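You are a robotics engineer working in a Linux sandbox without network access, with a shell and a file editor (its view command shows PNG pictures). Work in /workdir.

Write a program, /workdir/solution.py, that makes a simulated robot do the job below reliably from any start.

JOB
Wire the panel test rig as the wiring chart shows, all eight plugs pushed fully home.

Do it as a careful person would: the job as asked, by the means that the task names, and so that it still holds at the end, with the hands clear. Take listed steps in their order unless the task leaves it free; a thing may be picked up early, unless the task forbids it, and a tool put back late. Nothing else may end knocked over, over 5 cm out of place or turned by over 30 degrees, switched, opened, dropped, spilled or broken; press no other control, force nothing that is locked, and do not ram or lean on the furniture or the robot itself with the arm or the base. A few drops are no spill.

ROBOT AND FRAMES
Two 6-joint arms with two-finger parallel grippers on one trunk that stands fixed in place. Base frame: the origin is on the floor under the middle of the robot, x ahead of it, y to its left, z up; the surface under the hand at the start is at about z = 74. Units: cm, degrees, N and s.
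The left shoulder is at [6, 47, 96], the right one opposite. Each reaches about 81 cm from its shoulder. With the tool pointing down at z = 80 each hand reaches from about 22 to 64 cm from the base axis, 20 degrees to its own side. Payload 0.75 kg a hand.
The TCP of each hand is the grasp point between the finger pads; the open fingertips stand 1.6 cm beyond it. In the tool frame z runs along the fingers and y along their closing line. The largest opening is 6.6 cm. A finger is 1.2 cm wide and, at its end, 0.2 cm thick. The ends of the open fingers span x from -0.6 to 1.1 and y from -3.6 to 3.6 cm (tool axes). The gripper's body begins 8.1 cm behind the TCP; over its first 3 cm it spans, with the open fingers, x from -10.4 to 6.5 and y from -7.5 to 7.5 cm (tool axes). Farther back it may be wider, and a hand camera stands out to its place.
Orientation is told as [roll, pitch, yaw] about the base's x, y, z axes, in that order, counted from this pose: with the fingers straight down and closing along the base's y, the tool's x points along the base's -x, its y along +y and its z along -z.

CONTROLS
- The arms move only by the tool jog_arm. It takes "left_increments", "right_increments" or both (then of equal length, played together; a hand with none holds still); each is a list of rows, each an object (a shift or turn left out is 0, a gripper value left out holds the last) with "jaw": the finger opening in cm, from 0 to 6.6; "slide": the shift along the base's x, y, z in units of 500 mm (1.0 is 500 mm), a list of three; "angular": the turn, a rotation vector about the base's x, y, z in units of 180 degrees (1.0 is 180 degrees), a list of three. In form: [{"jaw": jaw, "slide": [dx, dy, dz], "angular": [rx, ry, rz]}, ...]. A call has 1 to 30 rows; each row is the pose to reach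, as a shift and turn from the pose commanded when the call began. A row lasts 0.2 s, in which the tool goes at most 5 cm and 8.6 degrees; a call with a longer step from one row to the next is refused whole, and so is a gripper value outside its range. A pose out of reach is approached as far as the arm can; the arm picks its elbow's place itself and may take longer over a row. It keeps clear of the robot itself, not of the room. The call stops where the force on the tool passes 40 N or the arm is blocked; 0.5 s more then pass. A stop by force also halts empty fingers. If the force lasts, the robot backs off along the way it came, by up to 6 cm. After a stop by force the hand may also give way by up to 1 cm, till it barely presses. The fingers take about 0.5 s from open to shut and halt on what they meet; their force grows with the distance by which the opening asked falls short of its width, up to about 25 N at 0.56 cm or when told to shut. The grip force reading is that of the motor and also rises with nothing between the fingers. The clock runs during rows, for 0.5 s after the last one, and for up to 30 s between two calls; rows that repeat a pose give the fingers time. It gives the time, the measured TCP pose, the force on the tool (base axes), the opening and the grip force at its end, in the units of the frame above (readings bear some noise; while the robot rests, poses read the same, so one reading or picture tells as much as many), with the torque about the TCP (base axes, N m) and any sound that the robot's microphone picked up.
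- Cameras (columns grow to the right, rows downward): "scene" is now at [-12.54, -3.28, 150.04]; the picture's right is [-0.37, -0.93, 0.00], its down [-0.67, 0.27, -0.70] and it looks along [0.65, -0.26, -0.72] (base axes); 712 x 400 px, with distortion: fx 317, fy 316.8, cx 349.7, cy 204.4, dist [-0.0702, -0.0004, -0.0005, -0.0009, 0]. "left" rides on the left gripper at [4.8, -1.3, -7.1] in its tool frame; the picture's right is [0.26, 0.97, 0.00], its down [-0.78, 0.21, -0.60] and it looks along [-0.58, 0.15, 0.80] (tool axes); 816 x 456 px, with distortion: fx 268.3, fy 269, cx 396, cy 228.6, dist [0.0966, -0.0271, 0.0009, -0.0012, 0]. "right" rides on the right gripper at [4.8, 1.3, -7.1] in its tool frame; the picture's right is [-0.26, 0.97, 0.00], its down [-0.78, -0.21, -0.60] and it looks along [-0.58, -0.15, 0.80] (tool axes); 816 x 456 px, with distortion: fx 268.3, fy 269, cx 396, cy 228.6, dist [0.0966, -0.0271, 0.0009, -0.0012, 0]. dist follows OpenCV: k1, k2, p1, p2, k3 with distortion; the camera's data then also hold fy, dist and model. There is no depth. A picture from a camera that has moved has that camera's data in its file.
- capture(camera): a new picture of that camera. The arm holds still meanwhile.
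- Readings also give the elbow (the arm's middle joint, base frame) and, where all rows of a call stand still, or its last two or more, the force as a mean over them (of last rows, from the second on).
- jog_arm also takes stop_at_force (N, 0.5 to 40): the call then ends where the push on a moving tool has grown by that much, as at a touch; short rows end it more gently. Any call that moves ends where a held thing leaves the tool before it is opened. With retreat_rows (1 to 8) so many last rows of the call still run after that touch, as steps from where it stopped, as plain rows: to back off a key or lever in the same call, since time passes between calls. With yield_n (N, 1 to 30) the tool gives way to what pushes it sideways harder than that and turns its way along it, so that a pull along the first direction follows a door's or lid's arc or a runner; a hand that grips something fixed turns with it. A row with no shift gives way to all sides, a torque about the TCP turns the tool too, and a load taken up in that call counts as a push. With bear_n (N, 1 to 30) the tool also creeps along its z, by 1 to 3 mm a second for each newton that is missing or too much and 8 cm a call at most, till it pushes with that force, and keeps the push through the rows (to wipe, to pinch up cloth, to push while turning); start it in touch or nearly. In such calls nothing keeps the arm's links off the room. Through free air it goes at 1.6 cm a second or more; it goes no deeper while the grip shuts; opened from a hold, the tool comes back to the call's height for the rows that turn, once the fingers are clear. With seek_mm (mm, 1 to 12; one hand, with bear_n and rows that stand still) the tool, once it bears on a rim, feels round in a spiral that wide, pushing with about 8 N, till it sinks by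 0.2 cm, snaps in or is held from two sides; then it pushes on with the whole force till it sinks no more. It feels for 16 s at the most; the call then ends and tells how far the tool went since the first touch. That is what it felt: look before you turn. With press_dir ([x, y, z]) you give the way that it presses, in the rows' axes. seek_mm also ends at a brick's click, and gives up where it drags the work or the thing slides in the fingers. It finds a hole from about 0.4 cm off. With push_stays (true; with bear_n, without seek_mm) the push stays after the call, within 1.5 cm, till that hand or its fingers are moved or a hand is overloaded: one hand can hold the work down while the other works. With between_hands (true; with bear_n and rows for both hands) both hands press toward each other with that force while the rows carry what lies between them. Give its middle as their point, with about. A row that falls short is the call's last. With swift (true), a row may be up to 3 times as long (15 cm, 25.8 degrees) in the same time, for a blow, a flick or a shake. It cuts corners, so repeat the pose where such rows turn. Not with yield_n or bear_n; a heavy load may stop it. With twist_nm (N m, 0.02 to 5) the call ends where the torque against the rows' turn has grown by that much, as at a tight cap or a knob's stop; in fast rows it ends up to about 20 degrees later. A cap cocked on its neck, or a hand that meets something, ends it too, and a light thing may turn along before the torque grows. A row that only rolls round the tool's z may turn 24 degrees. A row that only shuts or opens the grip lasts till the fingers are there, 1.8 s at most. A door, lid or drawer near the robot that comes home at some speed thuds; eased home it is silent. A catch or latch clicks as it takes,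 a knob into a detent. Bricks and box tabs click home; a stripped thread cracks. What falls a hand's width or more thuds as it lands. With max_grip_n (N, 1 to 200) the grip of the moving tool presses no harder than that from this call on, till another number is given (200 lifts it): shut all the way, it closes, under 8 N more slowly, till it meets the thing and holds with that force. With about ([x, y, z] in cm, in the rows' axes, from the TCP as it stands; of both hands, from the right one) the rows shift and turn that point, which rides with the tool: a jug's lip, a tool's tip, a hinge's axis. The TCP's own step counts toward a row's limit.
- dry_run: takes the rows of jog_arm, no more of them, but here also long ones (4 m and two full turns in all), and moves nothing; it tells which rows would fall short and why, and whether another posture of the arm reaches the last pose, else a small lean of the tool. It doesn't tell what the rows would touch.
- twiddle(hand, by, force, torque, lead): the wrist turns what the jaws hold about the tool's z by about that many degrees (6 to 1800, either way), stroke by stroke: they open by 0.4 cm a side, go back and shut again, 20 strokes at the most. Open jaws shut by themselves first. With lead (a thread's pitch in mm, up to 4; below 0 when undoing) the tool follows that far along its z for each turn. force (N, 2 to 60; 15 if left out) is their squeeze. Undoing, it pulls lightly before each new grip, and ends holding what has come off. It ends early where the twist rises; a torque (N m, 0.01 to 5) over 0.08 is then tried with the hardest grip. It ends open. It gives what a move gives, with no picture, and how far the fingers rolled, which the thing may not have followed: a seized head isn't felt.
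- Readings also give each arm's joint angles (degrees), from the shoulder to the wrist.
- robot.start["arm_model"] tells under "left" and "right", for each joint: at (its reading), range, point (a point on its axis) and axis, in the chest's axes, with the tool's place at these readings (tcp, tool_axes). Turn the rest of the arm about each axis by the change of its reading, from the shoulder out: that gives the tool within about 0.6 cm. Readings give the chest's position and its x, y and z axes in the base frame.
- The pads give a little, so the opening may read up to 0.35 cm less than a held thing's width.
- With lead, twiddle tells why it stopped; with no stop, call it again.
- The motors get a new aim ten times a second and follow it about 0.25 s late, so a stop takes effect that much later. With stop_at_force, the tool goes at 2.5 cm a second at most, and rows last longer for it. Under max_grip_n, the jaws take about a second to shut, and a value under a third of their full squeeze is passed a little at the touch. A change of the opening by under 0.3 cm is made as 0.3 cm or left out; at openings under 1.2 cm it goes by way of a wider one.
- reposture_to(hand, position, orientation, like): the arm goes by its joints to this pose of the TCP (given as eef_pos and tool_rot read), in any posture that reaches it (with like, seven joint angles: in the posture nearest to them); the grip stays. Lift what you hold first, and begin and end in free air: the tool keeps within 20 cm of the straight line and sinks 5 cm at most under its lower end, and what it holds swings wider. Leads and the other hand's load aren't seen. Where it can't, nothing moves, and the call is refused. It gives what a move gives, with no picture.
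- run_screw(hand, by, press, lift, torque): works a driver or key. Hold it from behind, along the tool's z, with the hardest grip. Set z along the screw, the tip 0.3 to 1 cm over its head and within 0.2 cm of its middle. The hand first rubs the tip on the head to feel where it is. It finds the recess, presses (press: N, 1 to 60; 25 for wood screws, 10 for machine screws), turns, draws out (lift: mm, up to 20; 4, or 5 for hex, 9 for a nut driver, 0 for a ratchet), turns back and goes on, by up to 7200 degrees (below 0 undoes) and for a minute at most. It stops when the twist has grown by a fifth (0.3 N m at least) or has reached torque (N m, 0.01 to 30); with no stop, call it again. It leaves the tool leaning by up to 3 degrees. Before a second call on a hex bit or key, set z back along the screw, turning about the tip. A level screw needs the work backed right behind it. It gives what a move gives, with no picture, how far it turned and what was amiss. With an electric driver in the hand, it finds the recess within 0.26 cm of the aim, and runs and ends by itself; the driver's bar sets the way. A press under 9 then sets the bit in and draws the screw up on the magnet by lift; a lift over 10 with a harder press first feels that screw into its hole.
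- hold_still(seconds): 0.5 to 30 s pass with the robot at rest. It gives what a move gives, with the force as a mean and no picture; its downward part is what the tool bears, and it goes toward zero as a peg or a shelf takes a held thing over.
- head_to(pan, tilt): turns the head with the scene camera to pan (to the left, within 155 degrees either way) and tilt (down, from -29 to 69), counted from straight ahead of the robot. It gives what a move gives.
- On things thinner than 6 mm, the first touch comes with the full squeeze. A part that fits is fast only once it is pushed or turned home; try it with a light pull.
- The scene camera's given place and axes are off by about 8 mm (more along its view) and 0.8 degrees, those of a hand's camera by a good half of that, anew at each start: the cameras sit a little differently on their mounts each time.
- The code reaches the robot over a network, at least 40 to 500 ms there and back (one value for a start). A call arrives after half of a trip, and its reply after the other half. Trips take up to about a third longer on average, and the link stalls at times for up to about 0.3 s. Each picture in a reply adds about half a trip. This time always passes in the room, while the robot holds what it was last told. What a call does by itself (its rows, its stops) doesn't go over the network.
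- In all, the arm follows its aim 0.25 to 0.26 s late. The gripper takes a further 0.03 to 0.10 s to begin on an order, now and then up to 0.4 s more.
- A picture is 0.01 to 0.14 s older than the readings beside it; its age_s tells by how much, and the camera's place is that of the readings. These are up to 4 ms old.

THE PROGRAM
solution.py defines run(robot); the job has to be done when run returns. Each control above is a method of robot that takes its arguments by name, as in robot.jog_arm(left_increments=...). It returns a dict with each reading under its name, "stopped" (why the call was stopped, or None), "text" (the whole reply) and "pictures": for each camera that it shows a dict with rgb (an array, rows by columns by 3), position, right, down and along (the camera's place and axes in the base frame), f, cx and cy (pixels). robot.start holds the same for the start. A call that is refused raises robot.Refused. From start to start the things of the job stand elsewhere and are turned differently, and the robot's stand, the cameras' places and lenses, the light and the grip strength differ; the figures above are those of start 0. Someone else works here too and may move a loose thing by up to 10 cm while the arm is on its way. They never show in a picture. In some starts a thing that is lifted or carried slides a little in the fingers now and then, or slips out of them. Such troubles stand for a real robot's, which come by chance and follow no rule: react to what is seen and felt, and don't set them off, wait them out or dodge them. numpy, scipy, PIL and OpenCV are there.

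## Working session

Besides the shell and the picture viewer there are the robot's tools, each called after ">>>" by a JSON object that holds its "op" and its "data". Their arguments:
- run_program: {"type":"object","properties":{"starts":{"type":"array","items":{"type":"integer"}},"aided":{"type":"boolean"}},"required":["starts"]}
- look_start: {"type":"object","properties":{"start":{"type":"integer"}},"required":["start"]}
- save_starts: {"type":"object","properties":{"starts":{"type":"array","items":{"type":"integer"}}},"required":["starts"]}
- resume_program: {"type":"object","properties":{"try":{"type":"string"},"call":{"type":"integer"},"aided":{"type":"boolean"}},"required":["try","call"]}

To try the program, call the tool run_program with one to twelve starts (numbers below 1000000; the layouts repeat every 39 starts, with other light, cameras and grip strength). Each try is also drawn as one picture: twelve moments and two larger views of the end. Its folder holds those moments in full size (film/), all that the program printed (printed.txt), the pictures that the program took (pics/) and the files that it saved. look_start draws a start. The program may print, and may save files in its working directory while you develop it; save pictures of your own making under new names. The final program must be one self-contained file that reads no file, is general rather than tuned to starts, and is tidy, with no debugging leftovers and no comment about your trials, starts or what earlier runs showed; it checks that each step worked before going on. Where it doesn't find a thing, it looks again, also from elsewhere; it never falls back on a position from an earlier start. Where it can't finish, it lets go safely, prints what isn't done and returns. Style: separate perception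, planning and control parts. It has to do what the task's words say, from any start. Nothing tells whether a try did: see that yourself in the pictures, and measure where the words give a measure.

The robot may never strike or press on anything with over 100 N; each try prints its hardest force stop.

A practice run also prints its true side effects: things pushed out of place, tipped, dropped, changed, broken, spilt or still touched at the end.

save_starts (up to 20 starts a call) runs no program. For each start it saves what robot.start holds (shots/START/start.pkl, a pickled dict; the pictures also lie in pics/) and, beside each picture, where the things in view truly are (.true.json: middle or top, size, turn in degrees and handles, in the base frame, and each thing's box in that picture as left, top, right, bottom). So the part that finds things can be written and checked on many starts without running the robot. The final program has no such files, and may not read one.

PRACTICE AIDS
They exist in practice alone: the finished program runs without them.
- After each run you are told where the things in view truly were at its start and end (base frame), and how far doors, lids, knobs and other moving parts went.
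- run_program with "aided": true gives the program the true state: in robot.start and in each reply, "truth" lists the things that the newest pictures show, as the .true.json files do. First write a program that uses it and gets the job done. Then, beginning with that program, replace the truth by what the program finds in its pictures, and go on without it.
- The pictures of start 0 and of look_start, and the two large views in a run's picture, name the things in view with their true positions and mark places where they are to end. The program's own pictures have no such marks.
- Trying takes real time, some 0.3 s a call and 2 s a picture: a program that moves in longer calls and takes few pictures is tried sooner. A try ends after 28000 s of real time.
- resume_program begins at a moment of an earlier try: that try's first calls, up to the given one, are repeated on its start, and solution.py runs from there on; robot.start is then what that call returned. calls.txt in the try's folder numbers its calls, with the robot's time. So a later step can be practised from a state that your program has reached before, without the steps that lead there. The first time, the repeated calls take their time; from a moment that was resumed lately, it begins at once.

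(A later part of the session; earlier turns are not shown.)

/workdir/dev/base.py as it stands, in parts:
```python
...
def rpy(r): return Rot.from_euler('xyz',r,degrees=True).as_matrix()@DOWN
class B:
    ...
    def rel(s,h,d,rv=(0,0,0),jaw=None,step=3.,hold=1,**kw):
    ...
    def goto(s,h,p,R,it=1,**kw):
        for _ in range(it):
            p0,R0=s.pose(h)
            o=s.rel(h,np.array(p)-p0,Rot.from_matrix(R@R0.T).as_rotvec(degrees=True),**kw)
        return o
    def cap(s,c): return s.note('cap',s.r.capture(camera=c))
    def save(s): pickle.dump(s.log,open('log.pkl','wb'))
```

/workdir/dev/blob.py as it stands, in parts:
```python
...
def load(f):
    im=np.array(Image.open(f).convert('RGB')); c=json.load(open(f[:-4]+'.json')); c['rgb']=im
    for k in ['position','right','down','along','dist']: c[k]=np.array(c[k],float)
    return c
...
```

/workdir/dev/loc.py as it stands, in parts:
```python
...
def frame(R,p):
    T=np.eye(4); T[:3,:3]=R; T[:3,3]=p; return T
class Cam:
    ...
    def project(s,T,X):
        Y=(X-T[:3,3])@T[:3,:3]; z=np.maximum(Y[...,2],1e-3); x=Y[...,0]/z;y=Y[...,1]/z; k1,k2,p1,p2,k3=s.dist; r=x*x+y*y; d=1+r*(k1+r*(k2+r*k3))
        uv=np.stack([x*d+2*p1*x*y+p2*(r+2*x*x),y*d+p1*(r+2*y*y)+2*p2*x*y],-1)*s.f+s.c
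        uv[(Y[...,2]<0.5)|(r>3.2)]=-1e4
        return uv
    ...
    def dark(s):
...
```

View /workdir/view/a.png

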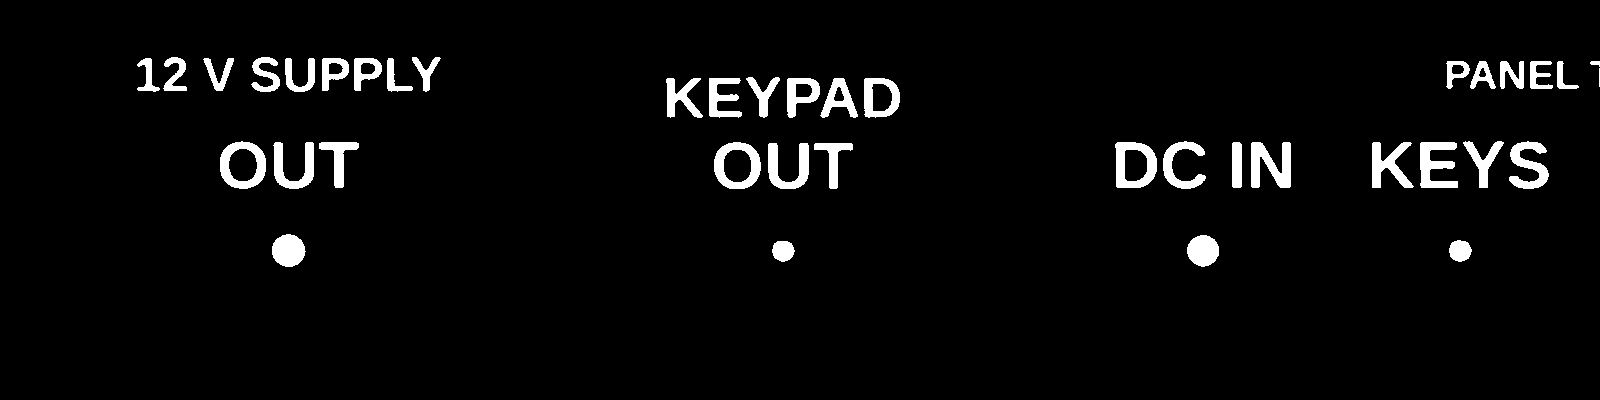

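View /workdir/view/b.png

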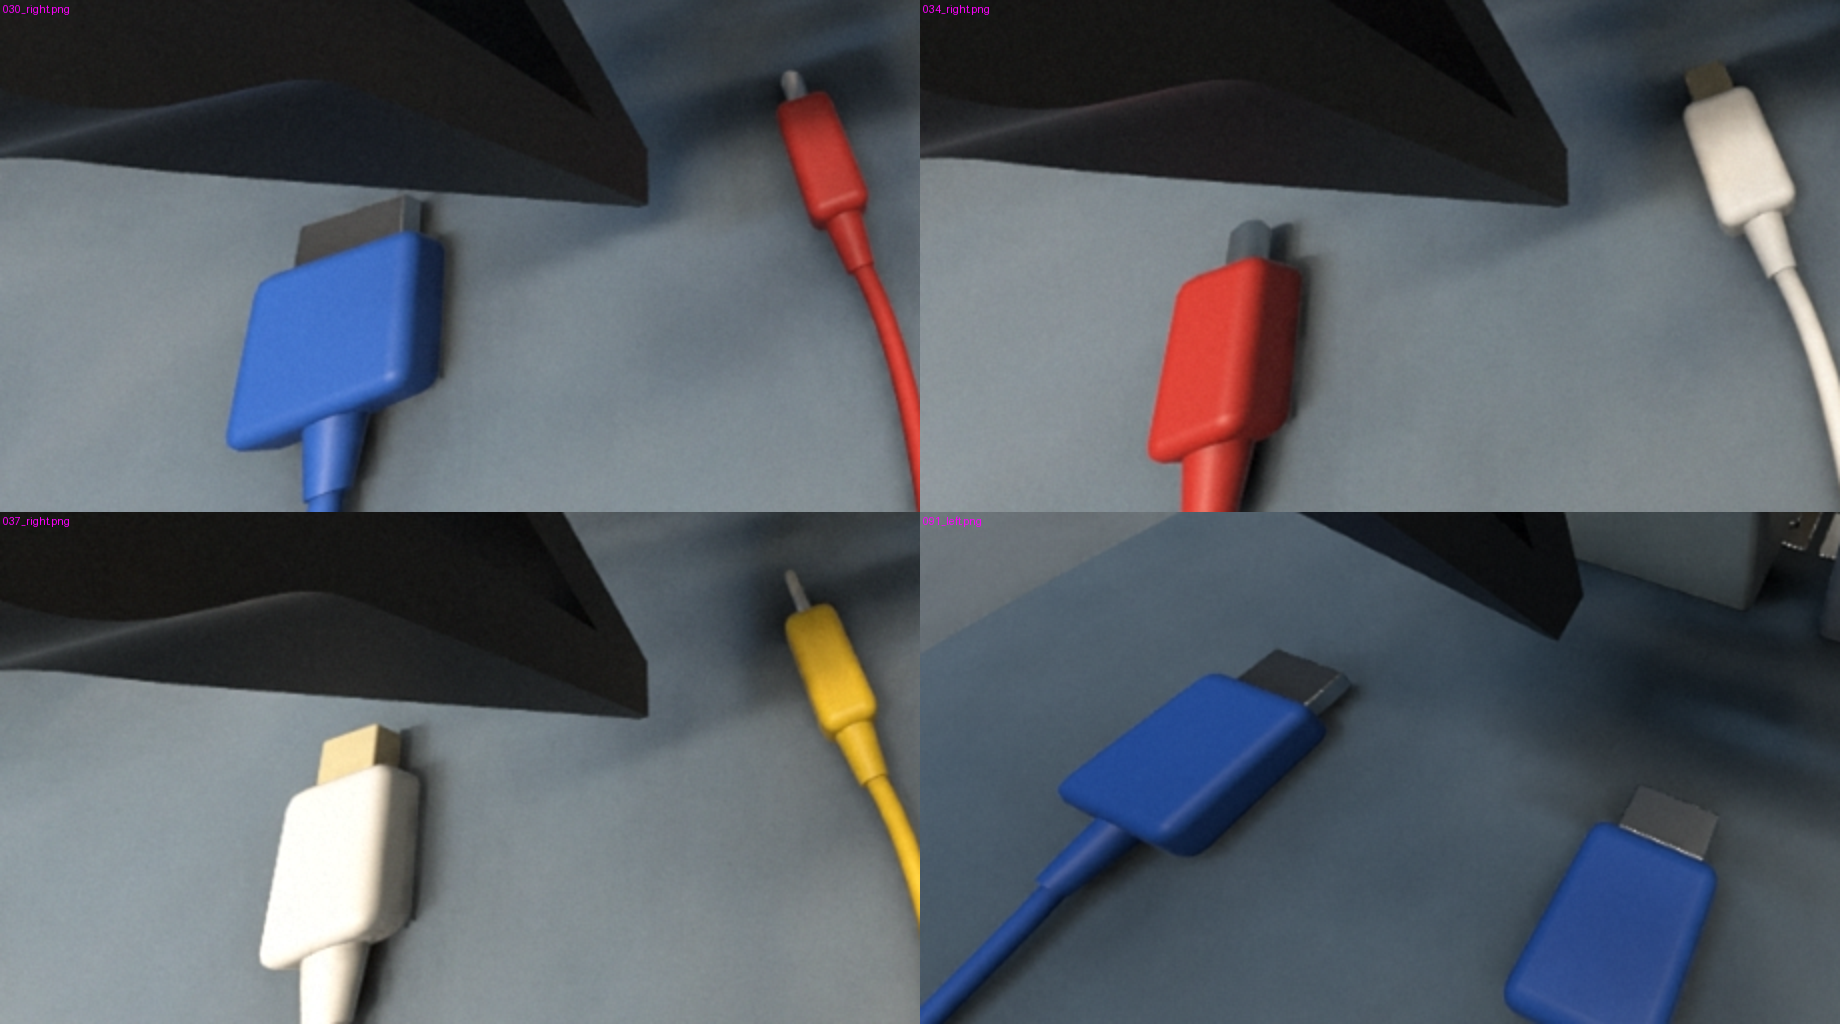

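```bash
cd /workdir; cat > dev/t2.py <<'E'
import sys,glob,pickle,time; sys.path.insert(0,'dev')
from loc import *
from blob import load
from PIL import Image
res=pickle.load(open('dev/poses.pkl','rb'))
ims=[]
L=[('007_start37',n,y) for n,y in [('088_left',21.4),('091_left',21.4),('093_left',21.4),('086_left',12.4),('027_right',3.4),('032_right',-5.6),('036_right',-14.6),('039_right',-23.6),('041_right',-23.6)]]+[('004_start0',n,y) for n,y in [('030_right',12.4),('034_right',-5.6),('037_right',-23.6)]]
for run,n,yc in L:
    f=f'runs/{run}/pics/{n}.png'
    cam=Cam(load(f)); T=res[f][0]
    r=0.02
    Y,X=np.meshgrid(yc+3-r*np.arange(300),-4-r*np.arange(500))
    uv=cam.project(T,np.stack([X,Y,0*X+.6+.12],-1)).astype(np.float32)
    im=cv2.remap(cam.rgb,uv[...,0],uv[...,1],cv2.INTER_CUBIC); im=np.clip(im*1.2,0,255).astype(np.uint8)
    im[::50,::4]=255;im[::4,::50]=255
    ims.append(im)
Image.fromarray(np.vstack([np.hstack(ims[:6]),np.hstack(ims[6:12])])).save('view/a.png')
E
python3 dev/t2.py
```

```text
(no output)
```

View /workdir/view/a.png

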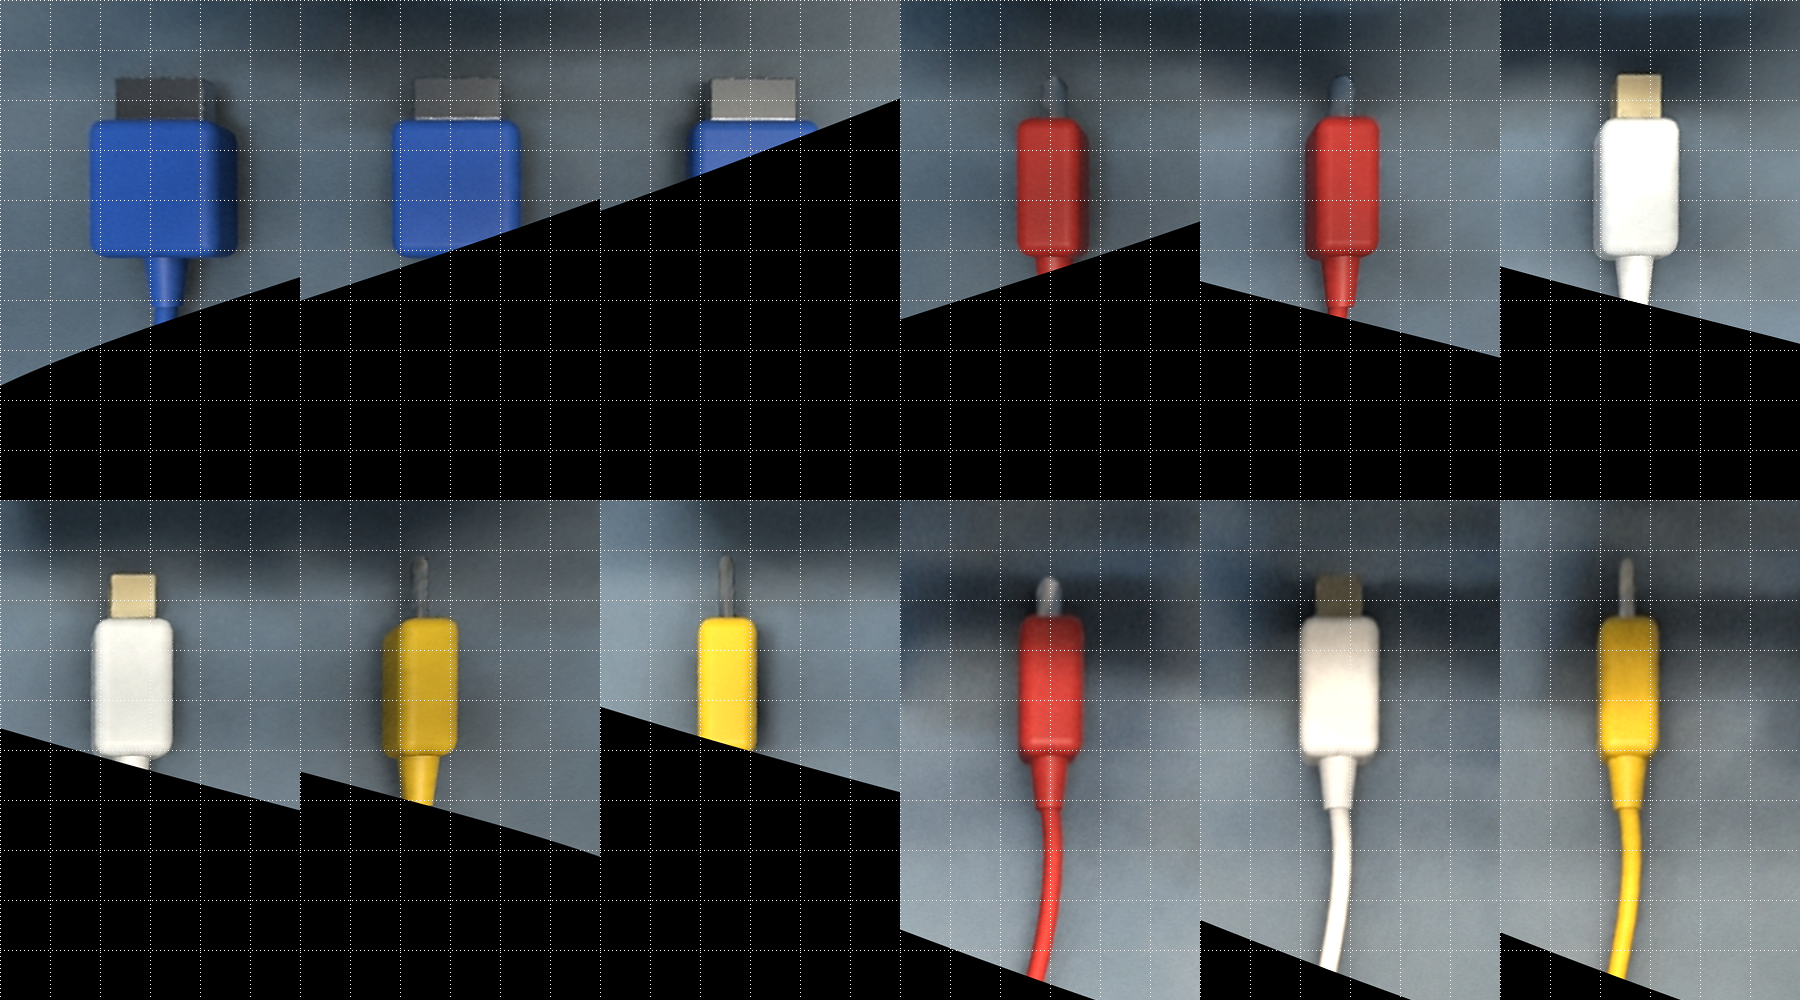

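```bash
cd /workdir; cat > dev/plug.py <<'E'
from loc import *
import itertools
KINDS={'blue':dict(w=2.6,h=1.2,tip=(0.9,1.7,0.48),ch=(-.3,-.7,1)),
 'red':dict(w=1.3,h=1.3,tip=(1.0,0.55),ch=(1,-.6,-.4)),
 'white':dict(w=1.6,h=1.2,tip=(0.9,.9,.75),ch=(1.2,0,-.7)),
 'yellow':dict(w=1.2,h=1.2,tip=(1.4,.35),ch=(.5,.5,-1))}
def sphere(n=400):
    i=np.arange(n)+.5; z=1-2*i/n; a=i*2.39996; return np.c_[np.sqrt(1-z*z)*np.cos(a),np.sqrt(1-z*z)*np.sin(a),z]
SPH=sphere()
def ring(x,r):
    a=np.linspace(0,2*np.pi,32,endpoint=False); return np.c_[0*a+x,r*np.cos(a),r*np.sin(a)]
def parts(k,L=2.8,r=.25,dw=0,c0=.42,c1=.27):
    k=KINDS[k]; half=np.array([L,k['w']+dw,k['h']+dw])/2-r
    body=np.sign(SPH)*half+SPH*r-[L/2,0,0]
    cone=np.r_[ring(-L,c0),ring(-L-1,c1)]
    t=k['tip']
    if len(t)==2: tip=np.r_[ring(0,t[1]/2),SPH*t[1]/2+[t[0]-t[1]/2,0,0]]
    else: tip=np.array(list(itertools.product([0,t[0]],[-t[1]/2,t[1]/2],[-t[2]/2,t[2]/2])))
    return [body,cone,tip]
def outline(cam,P,ps,which=(0,1),step=1.5):
    """P: plug->camera. returns 3d points (plug frame), image normals"""
    hulls=[]
    for p in ps:
        Y=p@P[:3,:3].T+P[:3,3]; n=(Y[:,:2]/Y[:,2:]*cam.f).astype(np.float32); i=cv2.convexHull(n,returnPoints=False).ravel(); hulls.append((p[i],n[i]))
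    X=[];Tn=[];Id=[]
    for a in which:
        p,n=hulls[a]; p=np.r_[p,p[:1]]; n=np.r_[n,n[:1]]; s=np.r_[0,np.cumsum(np.linalg.norm(np.diff(n,axis=0),axis=1))]
        t=np.arange(0,s[-1],step); ip=lambda t,A: np.stack([np.interp(t%s[-1],s,A[:,j]) for j in range(A.shape[1])],1)
        x=ip(t,p); m=ip(t,n); keep=np.ones(len(t),bool)
        for b in range(len(ps)):
            if b!=a and b<2: keep&=np.array([cv2.pointPolygonTest(hulls[b][1],(float(u),float(v)),True)<-1.5 for u,v in m])
        if a==1: keep&=x[:,0]>p[:,0].min()+.08
        X.append(x[keep]); Tn.append((ip(t+.7,p)-ip(t-.7,p))[keep]); Id.append(np.full(keep.sum(),a))
    X=np.concatenate(X);Tn=np.concatenate(Tn); C=np.linalg.inv(P)
    uv=cam.project(C,X); d=cam.project(C,X+Tn*.1)-uv; d/=np.linalg.norm(d,axis=1,keepdims=True)+1e-12
    return X,uv,np.c_[d[:,1],-d[:,0]],np.concatenate(Id)
def chan(cam,k): return cv2.GaussianBlur(cam.rgb.astype(np.float32)@np.array(KINDS[k]['ch'],np.float32),(0,0),.7)
def edges(ch,uv,n,r):
    t=np.arange(-r-1,r+1.01,.5); q=(uv[:,None]+t[None,:,None]*n[:,None]).astype(np.float32)
    p=cv2.remap(ch,q[...,0],q[...,1],cv2.INTER_LINEAR,borderMode=cv2.BORDER_CONSTANT,borderValue=float('nan'))
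    g=(p[:,:-2]-p[:,2:]); t=t[1:-1]; bad=np.isnan(g).any(1); g=np.nan_to_num(g)
    j=(g*np.exp(-.5*(t/r)**2))[:,1:-1].argmax(1)+1; i=np.arange(len(g)); a,b,c=g[i,j-1],g[i,j],g[i,j+1]
    off=np.clip(.5*(a-c)/np.minimum(a-2*b+c,-1e-6),-1,1)
    return t[j]+.5*off,np.where(bad,0,np.maximum(b,0))
def draw(cam,P,ps,im=None,s=4):
    X,uv,n,_=outline(cam,P,ps,(0,1,2)); c=uv.mean(0).astype(int); h=75
    M=np.array([[-s,0,(h+c[0])*s],[0,-s,(h+c[1])*s]],float)
    v=cv2.warpAffine(cam.rgb if im is None else im,M,(2*h*s,2*h*s),flags=cv2.INTER_CUBIC)
    for p in uv@M[:,:2].T+M[:,2]: cv2.circle(v,(int(round(p[0])),int(round(p[1]))),0,(0,255,0),-1)
    return v
E
cat > dev/t3.py <<'E'
import sys,glob,pickle,time; sys.path.insert(0,'dev')
from plug import *
from blob import load
from PIL import Image
from scipy.optimize import least_squares
res=pickle.load(open('dev/poses.pkl','rb'))
pl=[('blue',31.5),('blue',22.5),('red',13.5),('red',4.5),('white',-4.5),('white',-13.5),('yellow',-22.5),('yellow',-31.5)]
V=[]
for f,(T,cov) in res.items():
    if '006_' in f[:10] or np.degrees(np.sqrt(np.diag(cov))[:3]).max()>.2: continue
    cam=Cam(load(f)); m=cam.dark()[1]
    for k,y in pl:
        uv=cam.project(T,np.array([[-6.4,(y-1.1)/1.013,.7],[-9.2,(y-1.1)/1.013,.7]]))
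        if (uv>15).all() and (uv<[800,440]).all() and all(m[int(v)-12:int(v)+12,int(u)-12:int(u)+12].min()>0 for u,v in uv): V.append((cam,T,k,y,chan(cam,k),f))
print(len(V))
q=np.array([1.013,3.0,-6.5,1.1,2.8,.25,0,.42,.27])
def PP(q,T,k,y):
    U=T.copy(); U[:3,3]=(T[:3,3]-[0,0,3])*q[0]+[0,0,q[1]]
    return np.linalg.inv(U)@frame(np.eye(3),[q[2],y-q[3],KINDS[k]['h']/2])
for r in (6,4,3,2,2,2):
    A=[];B=[];W=[];idx=[]
    for vi,(cam,T,k,y,ch,f) in enumerate(V):
        P=PP(q,T,k,y); ps=parts(k,*q[4:]); X,uv,n,Id=outline(cam,P,ps); e,g=edges(ch,uv,n,r)
        J=np.zeros((len(X),len(q)))
        for j in range(4):
            d=q.copy(); d[j]+=1e-4; J[:,j]=((cam.project(np.linalg.inv(PP(d,T,k,y)),X)-uv)*n).sum(1)/1e-4
        for j in range(4,len(q)):
            d=q.copy(); d[j]+=.02; ps2=parts(k,*d[4:])
            for a in (0,1):
                u1=cam.project(np.linalg.inv(P),ps[a]);u2=cam.project(np.linalg.inv(P),ps2[a]); nn=n[Id==a]
                J[Id==a,j]=((u2@nn.T).max(0)-(u1@nn.T).max(0))/.02
        w=(g>0.4*np.median(g))/(1+(e/(r/3))**2); A.append(J);B.append(e);W.append(w)
    AA,BB,WW=map(np.concatenate,(A,B,W)); q+=np.linalg.solve(AA.T@(AA*WW[:,None])+1e-3*np.eye(len(q)),AA.T@(WW*BB)); print(np.round(q,4),np.median(np.abs(BB)))
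for k in KINDS: print(k,np.median(np.concatenate([b for b,v in zip(B,V) if v[2]==k])))
ims=[draw(cam,PP(q,T,k,y),parts(k,*q[4:]),s=3) for cam,T,k,y,ch,f in V[::max(1,len(V)//16)]][:16]
Image.fromarray(np.vstack([np.hstack(ims[i:i+4]) for i in range(0,16,4)])).save('view/a.png')
E
python3 dev/t3.py
```

```text
23
[ 1.0123  3.1377 -6.5104  1.0328  2.7251  0.209  -0.0942  0.4101  0.2569] 3.0050045284442604
[ 1.0125  3.1975 -6.5001  0.9833  2.7227  0.2054 -0.1012  0.3911  0.2507] 1.5
[ 1.0126  3.2331 -6.4767  0.9544  2.7466  0.2578 -0.0613  0.3826  0.2454] 0.9384200572967529
[ 1.0127  3.2444 -6.4669  0.9459  2.7581  0.2814 -0.0409  0.3745  0.2511] 0.5
[ 1.0127  3.2488 -6.4618  0.9417  2.7653  0.2962 -0.029   0.3714  0.2541] 0.42253823578357697
[ 1.0128  3.2505 -6.4597  0.9399  2.7684  0.302  -0.0239  0.3708  0.2553] 0.3910118043422699
blue 0.10735063999891281
red 0.08637028560042381
white 0.04108312912285328
yellow -0.023478755727410316
```

View /workdir/view/a.png

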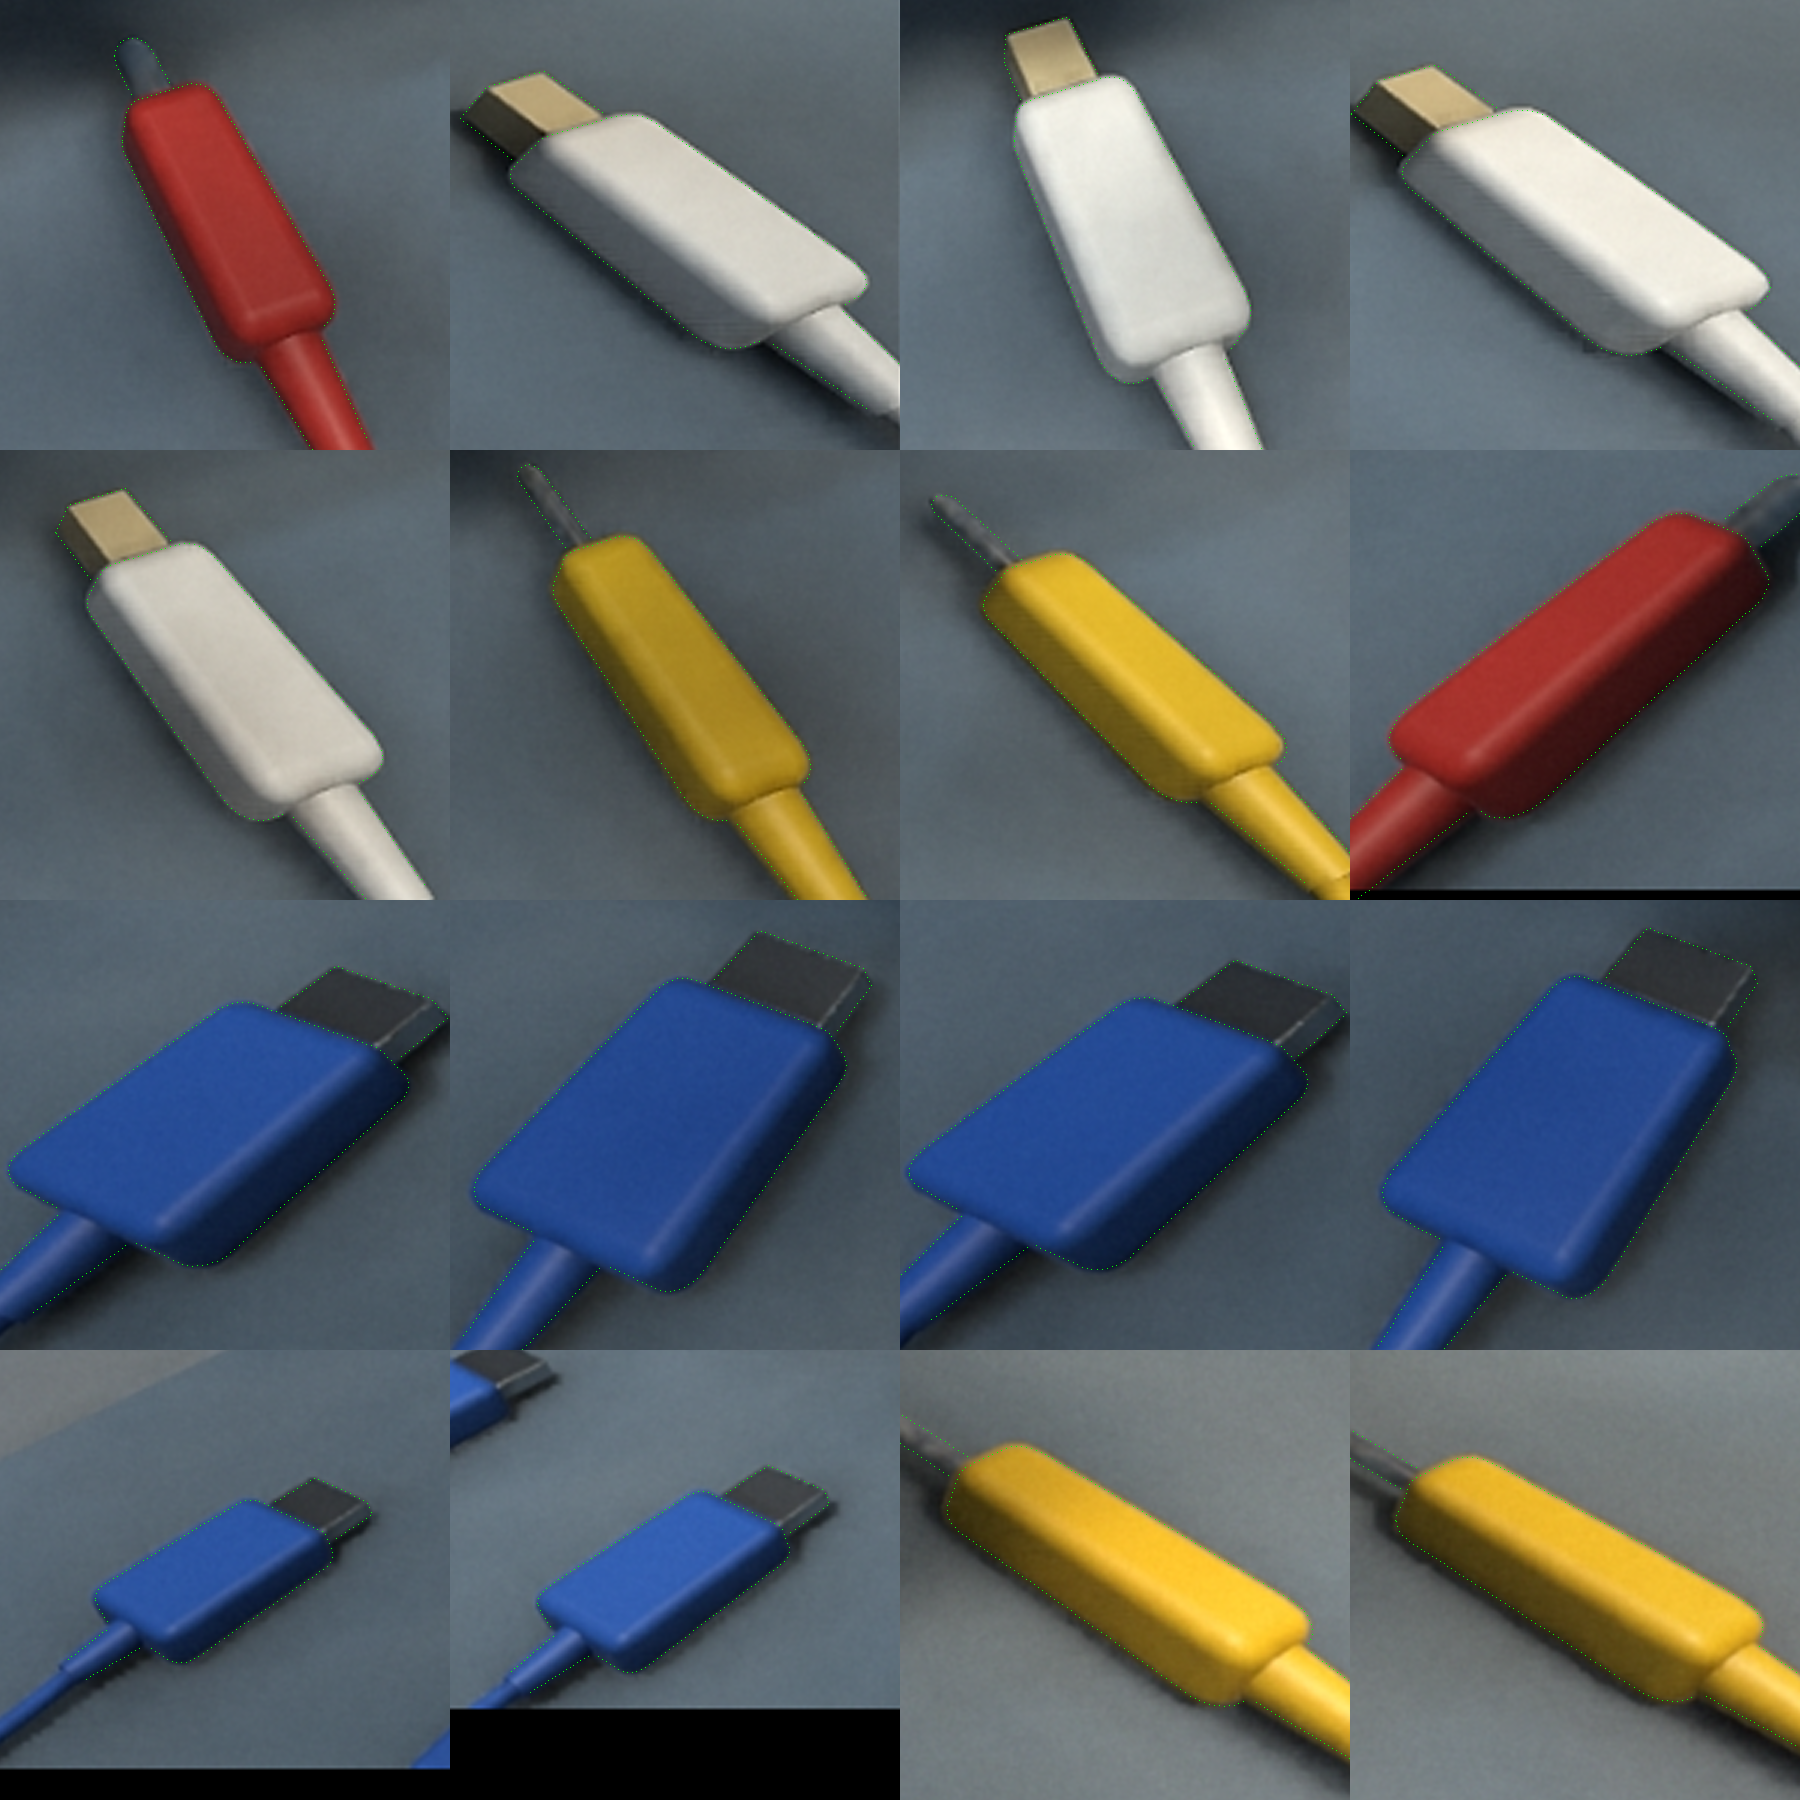

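```bash
cd /workdir; cat > dev/e4.py <<'E'
def run(robot):
    b=B(robot)
    b.goto('left',[40,20,108],rpy([0,-50,-20]))
    b.goto('right',[44,-20,108],rpy([0,-50,0]))
    for j in [6.6,5.5,4.5,3.5,2.6,1.8,1.2,0]:
        for h in ['left','right']:
            o=b.rel(h,[0,0,0],jaw=j,hold=3); b.cap(h); print(h,o[h+'_finger_gap'],o[h+'_grip_force'])
    b.save()
E
cat dev/base.py dev/e4.py > solution.py
```

```text
(no output)
```

>>> {"op": "run_program", "data": {"starts": [0]}}

```text
start 0: the program ran to its end; ended at 34 s after 34 calls; force stops 0; side effects: none; picture: runs/008_start0/film.png
truly, at the start (base frame, cm): blue signal lead middle [40.0, 5.8, 75.3]; blue plug middle [50.2, 10.2, 75.6], turned -90.0 degrees; blue plug middle [50.2, 1.2, 75.6], turned -90.0 degrees; red power lead middle [40.0, -12.3, 75.3]; red plug middle [50.2, -7.8, 75.6], turned -90.0 degrees; red plug middle [50.2, -16.8, 75.6], turned -90.0 degrees; white lamp lead middle [40.0, -30.2, 75.3]; white plug middle [50.1, -25.8, 75.6], turned -90.0 degrees; white plug middle [50.1, -34.8, 75.6], turned -90.0 degrees; yellow keypad lead middle [39.9, -48.2, 75.3]; yellow plug middle [50.4, -43.8, 75.6], turned -90.0 degrees; yellow plug middle [50.4, -52.8, 75.6], turned -90.0 degrees; panel test rig middle [49.1, -21.3, 78.3], turned -90.0 degrees
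truly, at the end (base frame, cm): blue signal lead middle [40.0, 5.8, 75.3]; blue plug middle [50.2, 10.2, 75.6], turned -90.0 degrees; blue plug middle [50.2, 1.2, 75.6], turned -90.0 degrees; red power lead middle [40.0, -12.3, 75.3]; red plug middle [50.2, -7.8, 75.6], turned -90.0 degrees; red plug middle [50.2, -16.8, 75.6], turned -90.0 degrees; white lamp lead middle [40.0, -30.2, 75.3]; white plug middle [50.1, -25.8, 75.6], turned -90.0 degrees; white plug middle [50.1, -34.8, 75.6], turned -90.0 degrees; yellow keypad lead middle [39.9, -48.2, 75.3]; yellow plug middle [50.4, -43.8, 75.6], turned -90.0 degrees; yellow plug middle [50.4, -52.8, 75.6], turned -90.0 degrees; panel test rig middle [49.1, -21.3, 78.3], turned -90.0 degrees; wiring chart middle [78.2, -24.2, 87.3], turned -88.0 degrees
left 6.6 0.0
right 6.6 0.1
left 5.52 0.1
right 5.52 0.0
left 4.48 0.2
right 4.48 0.1
left 3.52 0.0
right 3.52 0.0
left 2.6 0.1
right 2.6 0.0
left 1.8 0.1
right 1.8 0.0
left 1.2 0.0
right 1.2 0.1
left 0.0 19.3
right 0.0 19.5
```

```bash
cd /workdir; python3 - <<'E'
import glob,numpy as np
from PIL import Image
fs=sorted(glob.glob('runs/008_start0/pics/*t.png'))[2:]
ims=[(255*(np.array(Image.open(f).convert('RGB'))[::-1,::-1]/255.)**.55).astype(np.uint8) for f in fs]
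ims=[ims[i] for i in (0,1,6,7,10,11,14,15)]
Image.fromarray(np.vstack([np.hstack(ims[i:i+2]) for i in range(0,8,2)])).save('view/a.png')
E
```

```text
(no output)
```

View /workdir/view/a.png

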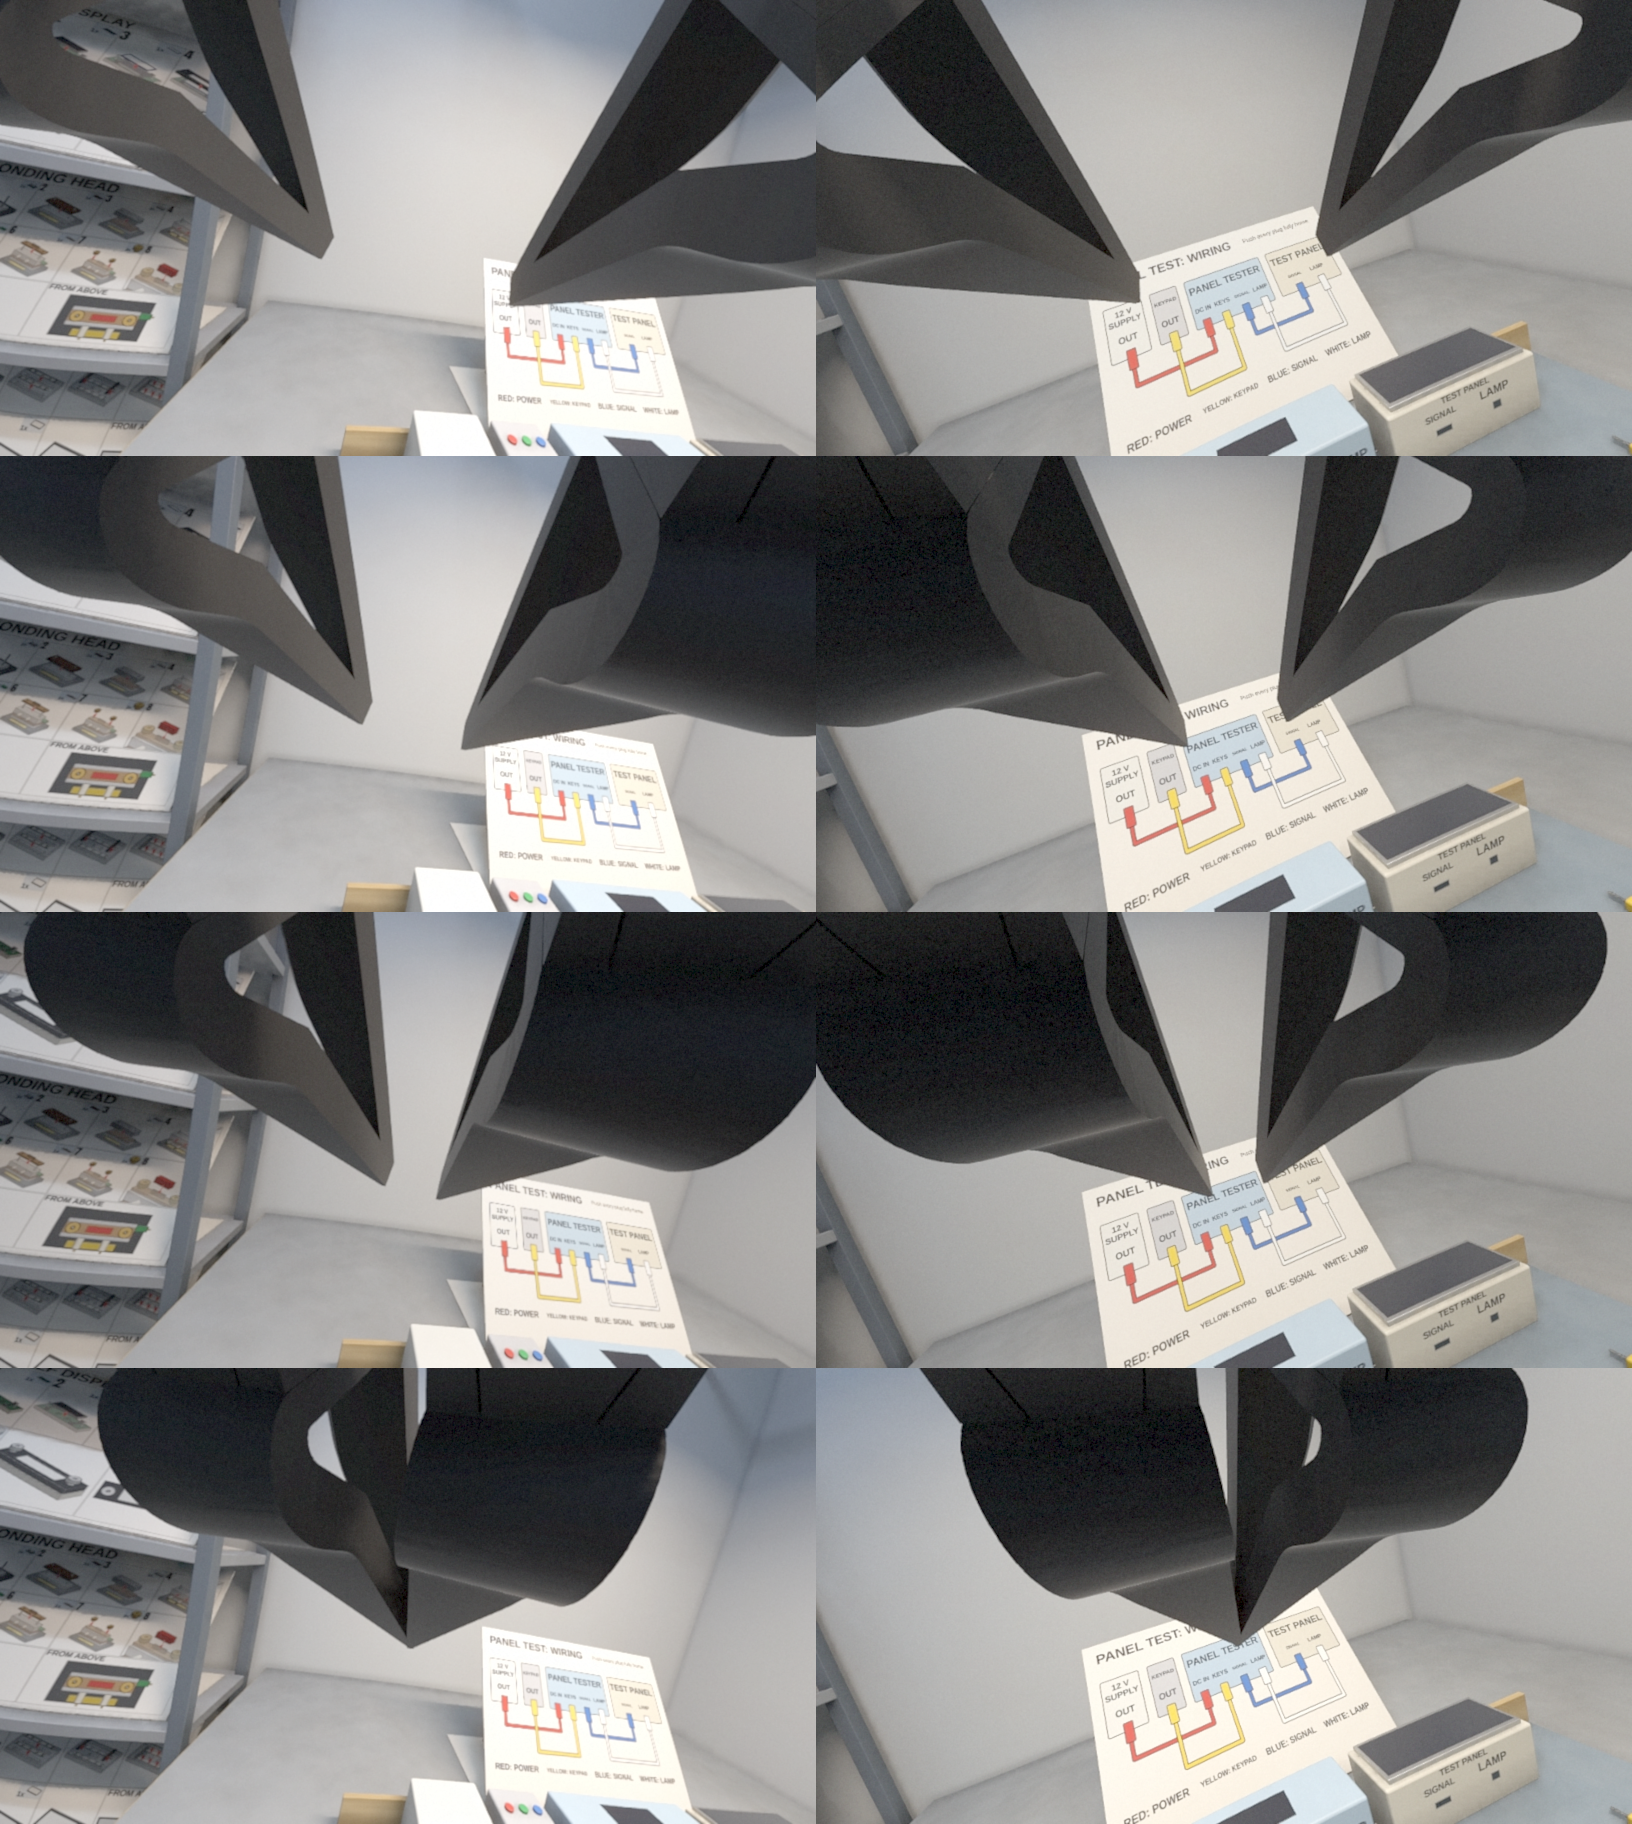

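```bash
cd /workdir; python3 - <<'E'
import glob,numpy as np,pickle,cv2
from PIL import Image
out=[]
for h in ['left','right']:
    S=0;E=0
    for s in range(39):
        im=pickle.load(open(f'shots/{s}/start.pkl','rb'))['pictures'][h]['rgb'].astype(np.float32).mean(2)
        S=S+im/39
        g=cv2.GaussianBlur(np.log(im+10),(0,0),.8); E=E+np.hypot(cv2.Sobel(g,-1,1,0),cv2.Sobel(g,-1,0,1))/39
    out.append(np.vstack([np.clip(S*1.5,0,255)[::-1,::-1],np.clip(E*100,0,255)[::-1,::-1]]))
Image.fromarray(np.hstack(out).astype(np.uint8)).save('view/a.png')
E
```

```text
(no output)
```

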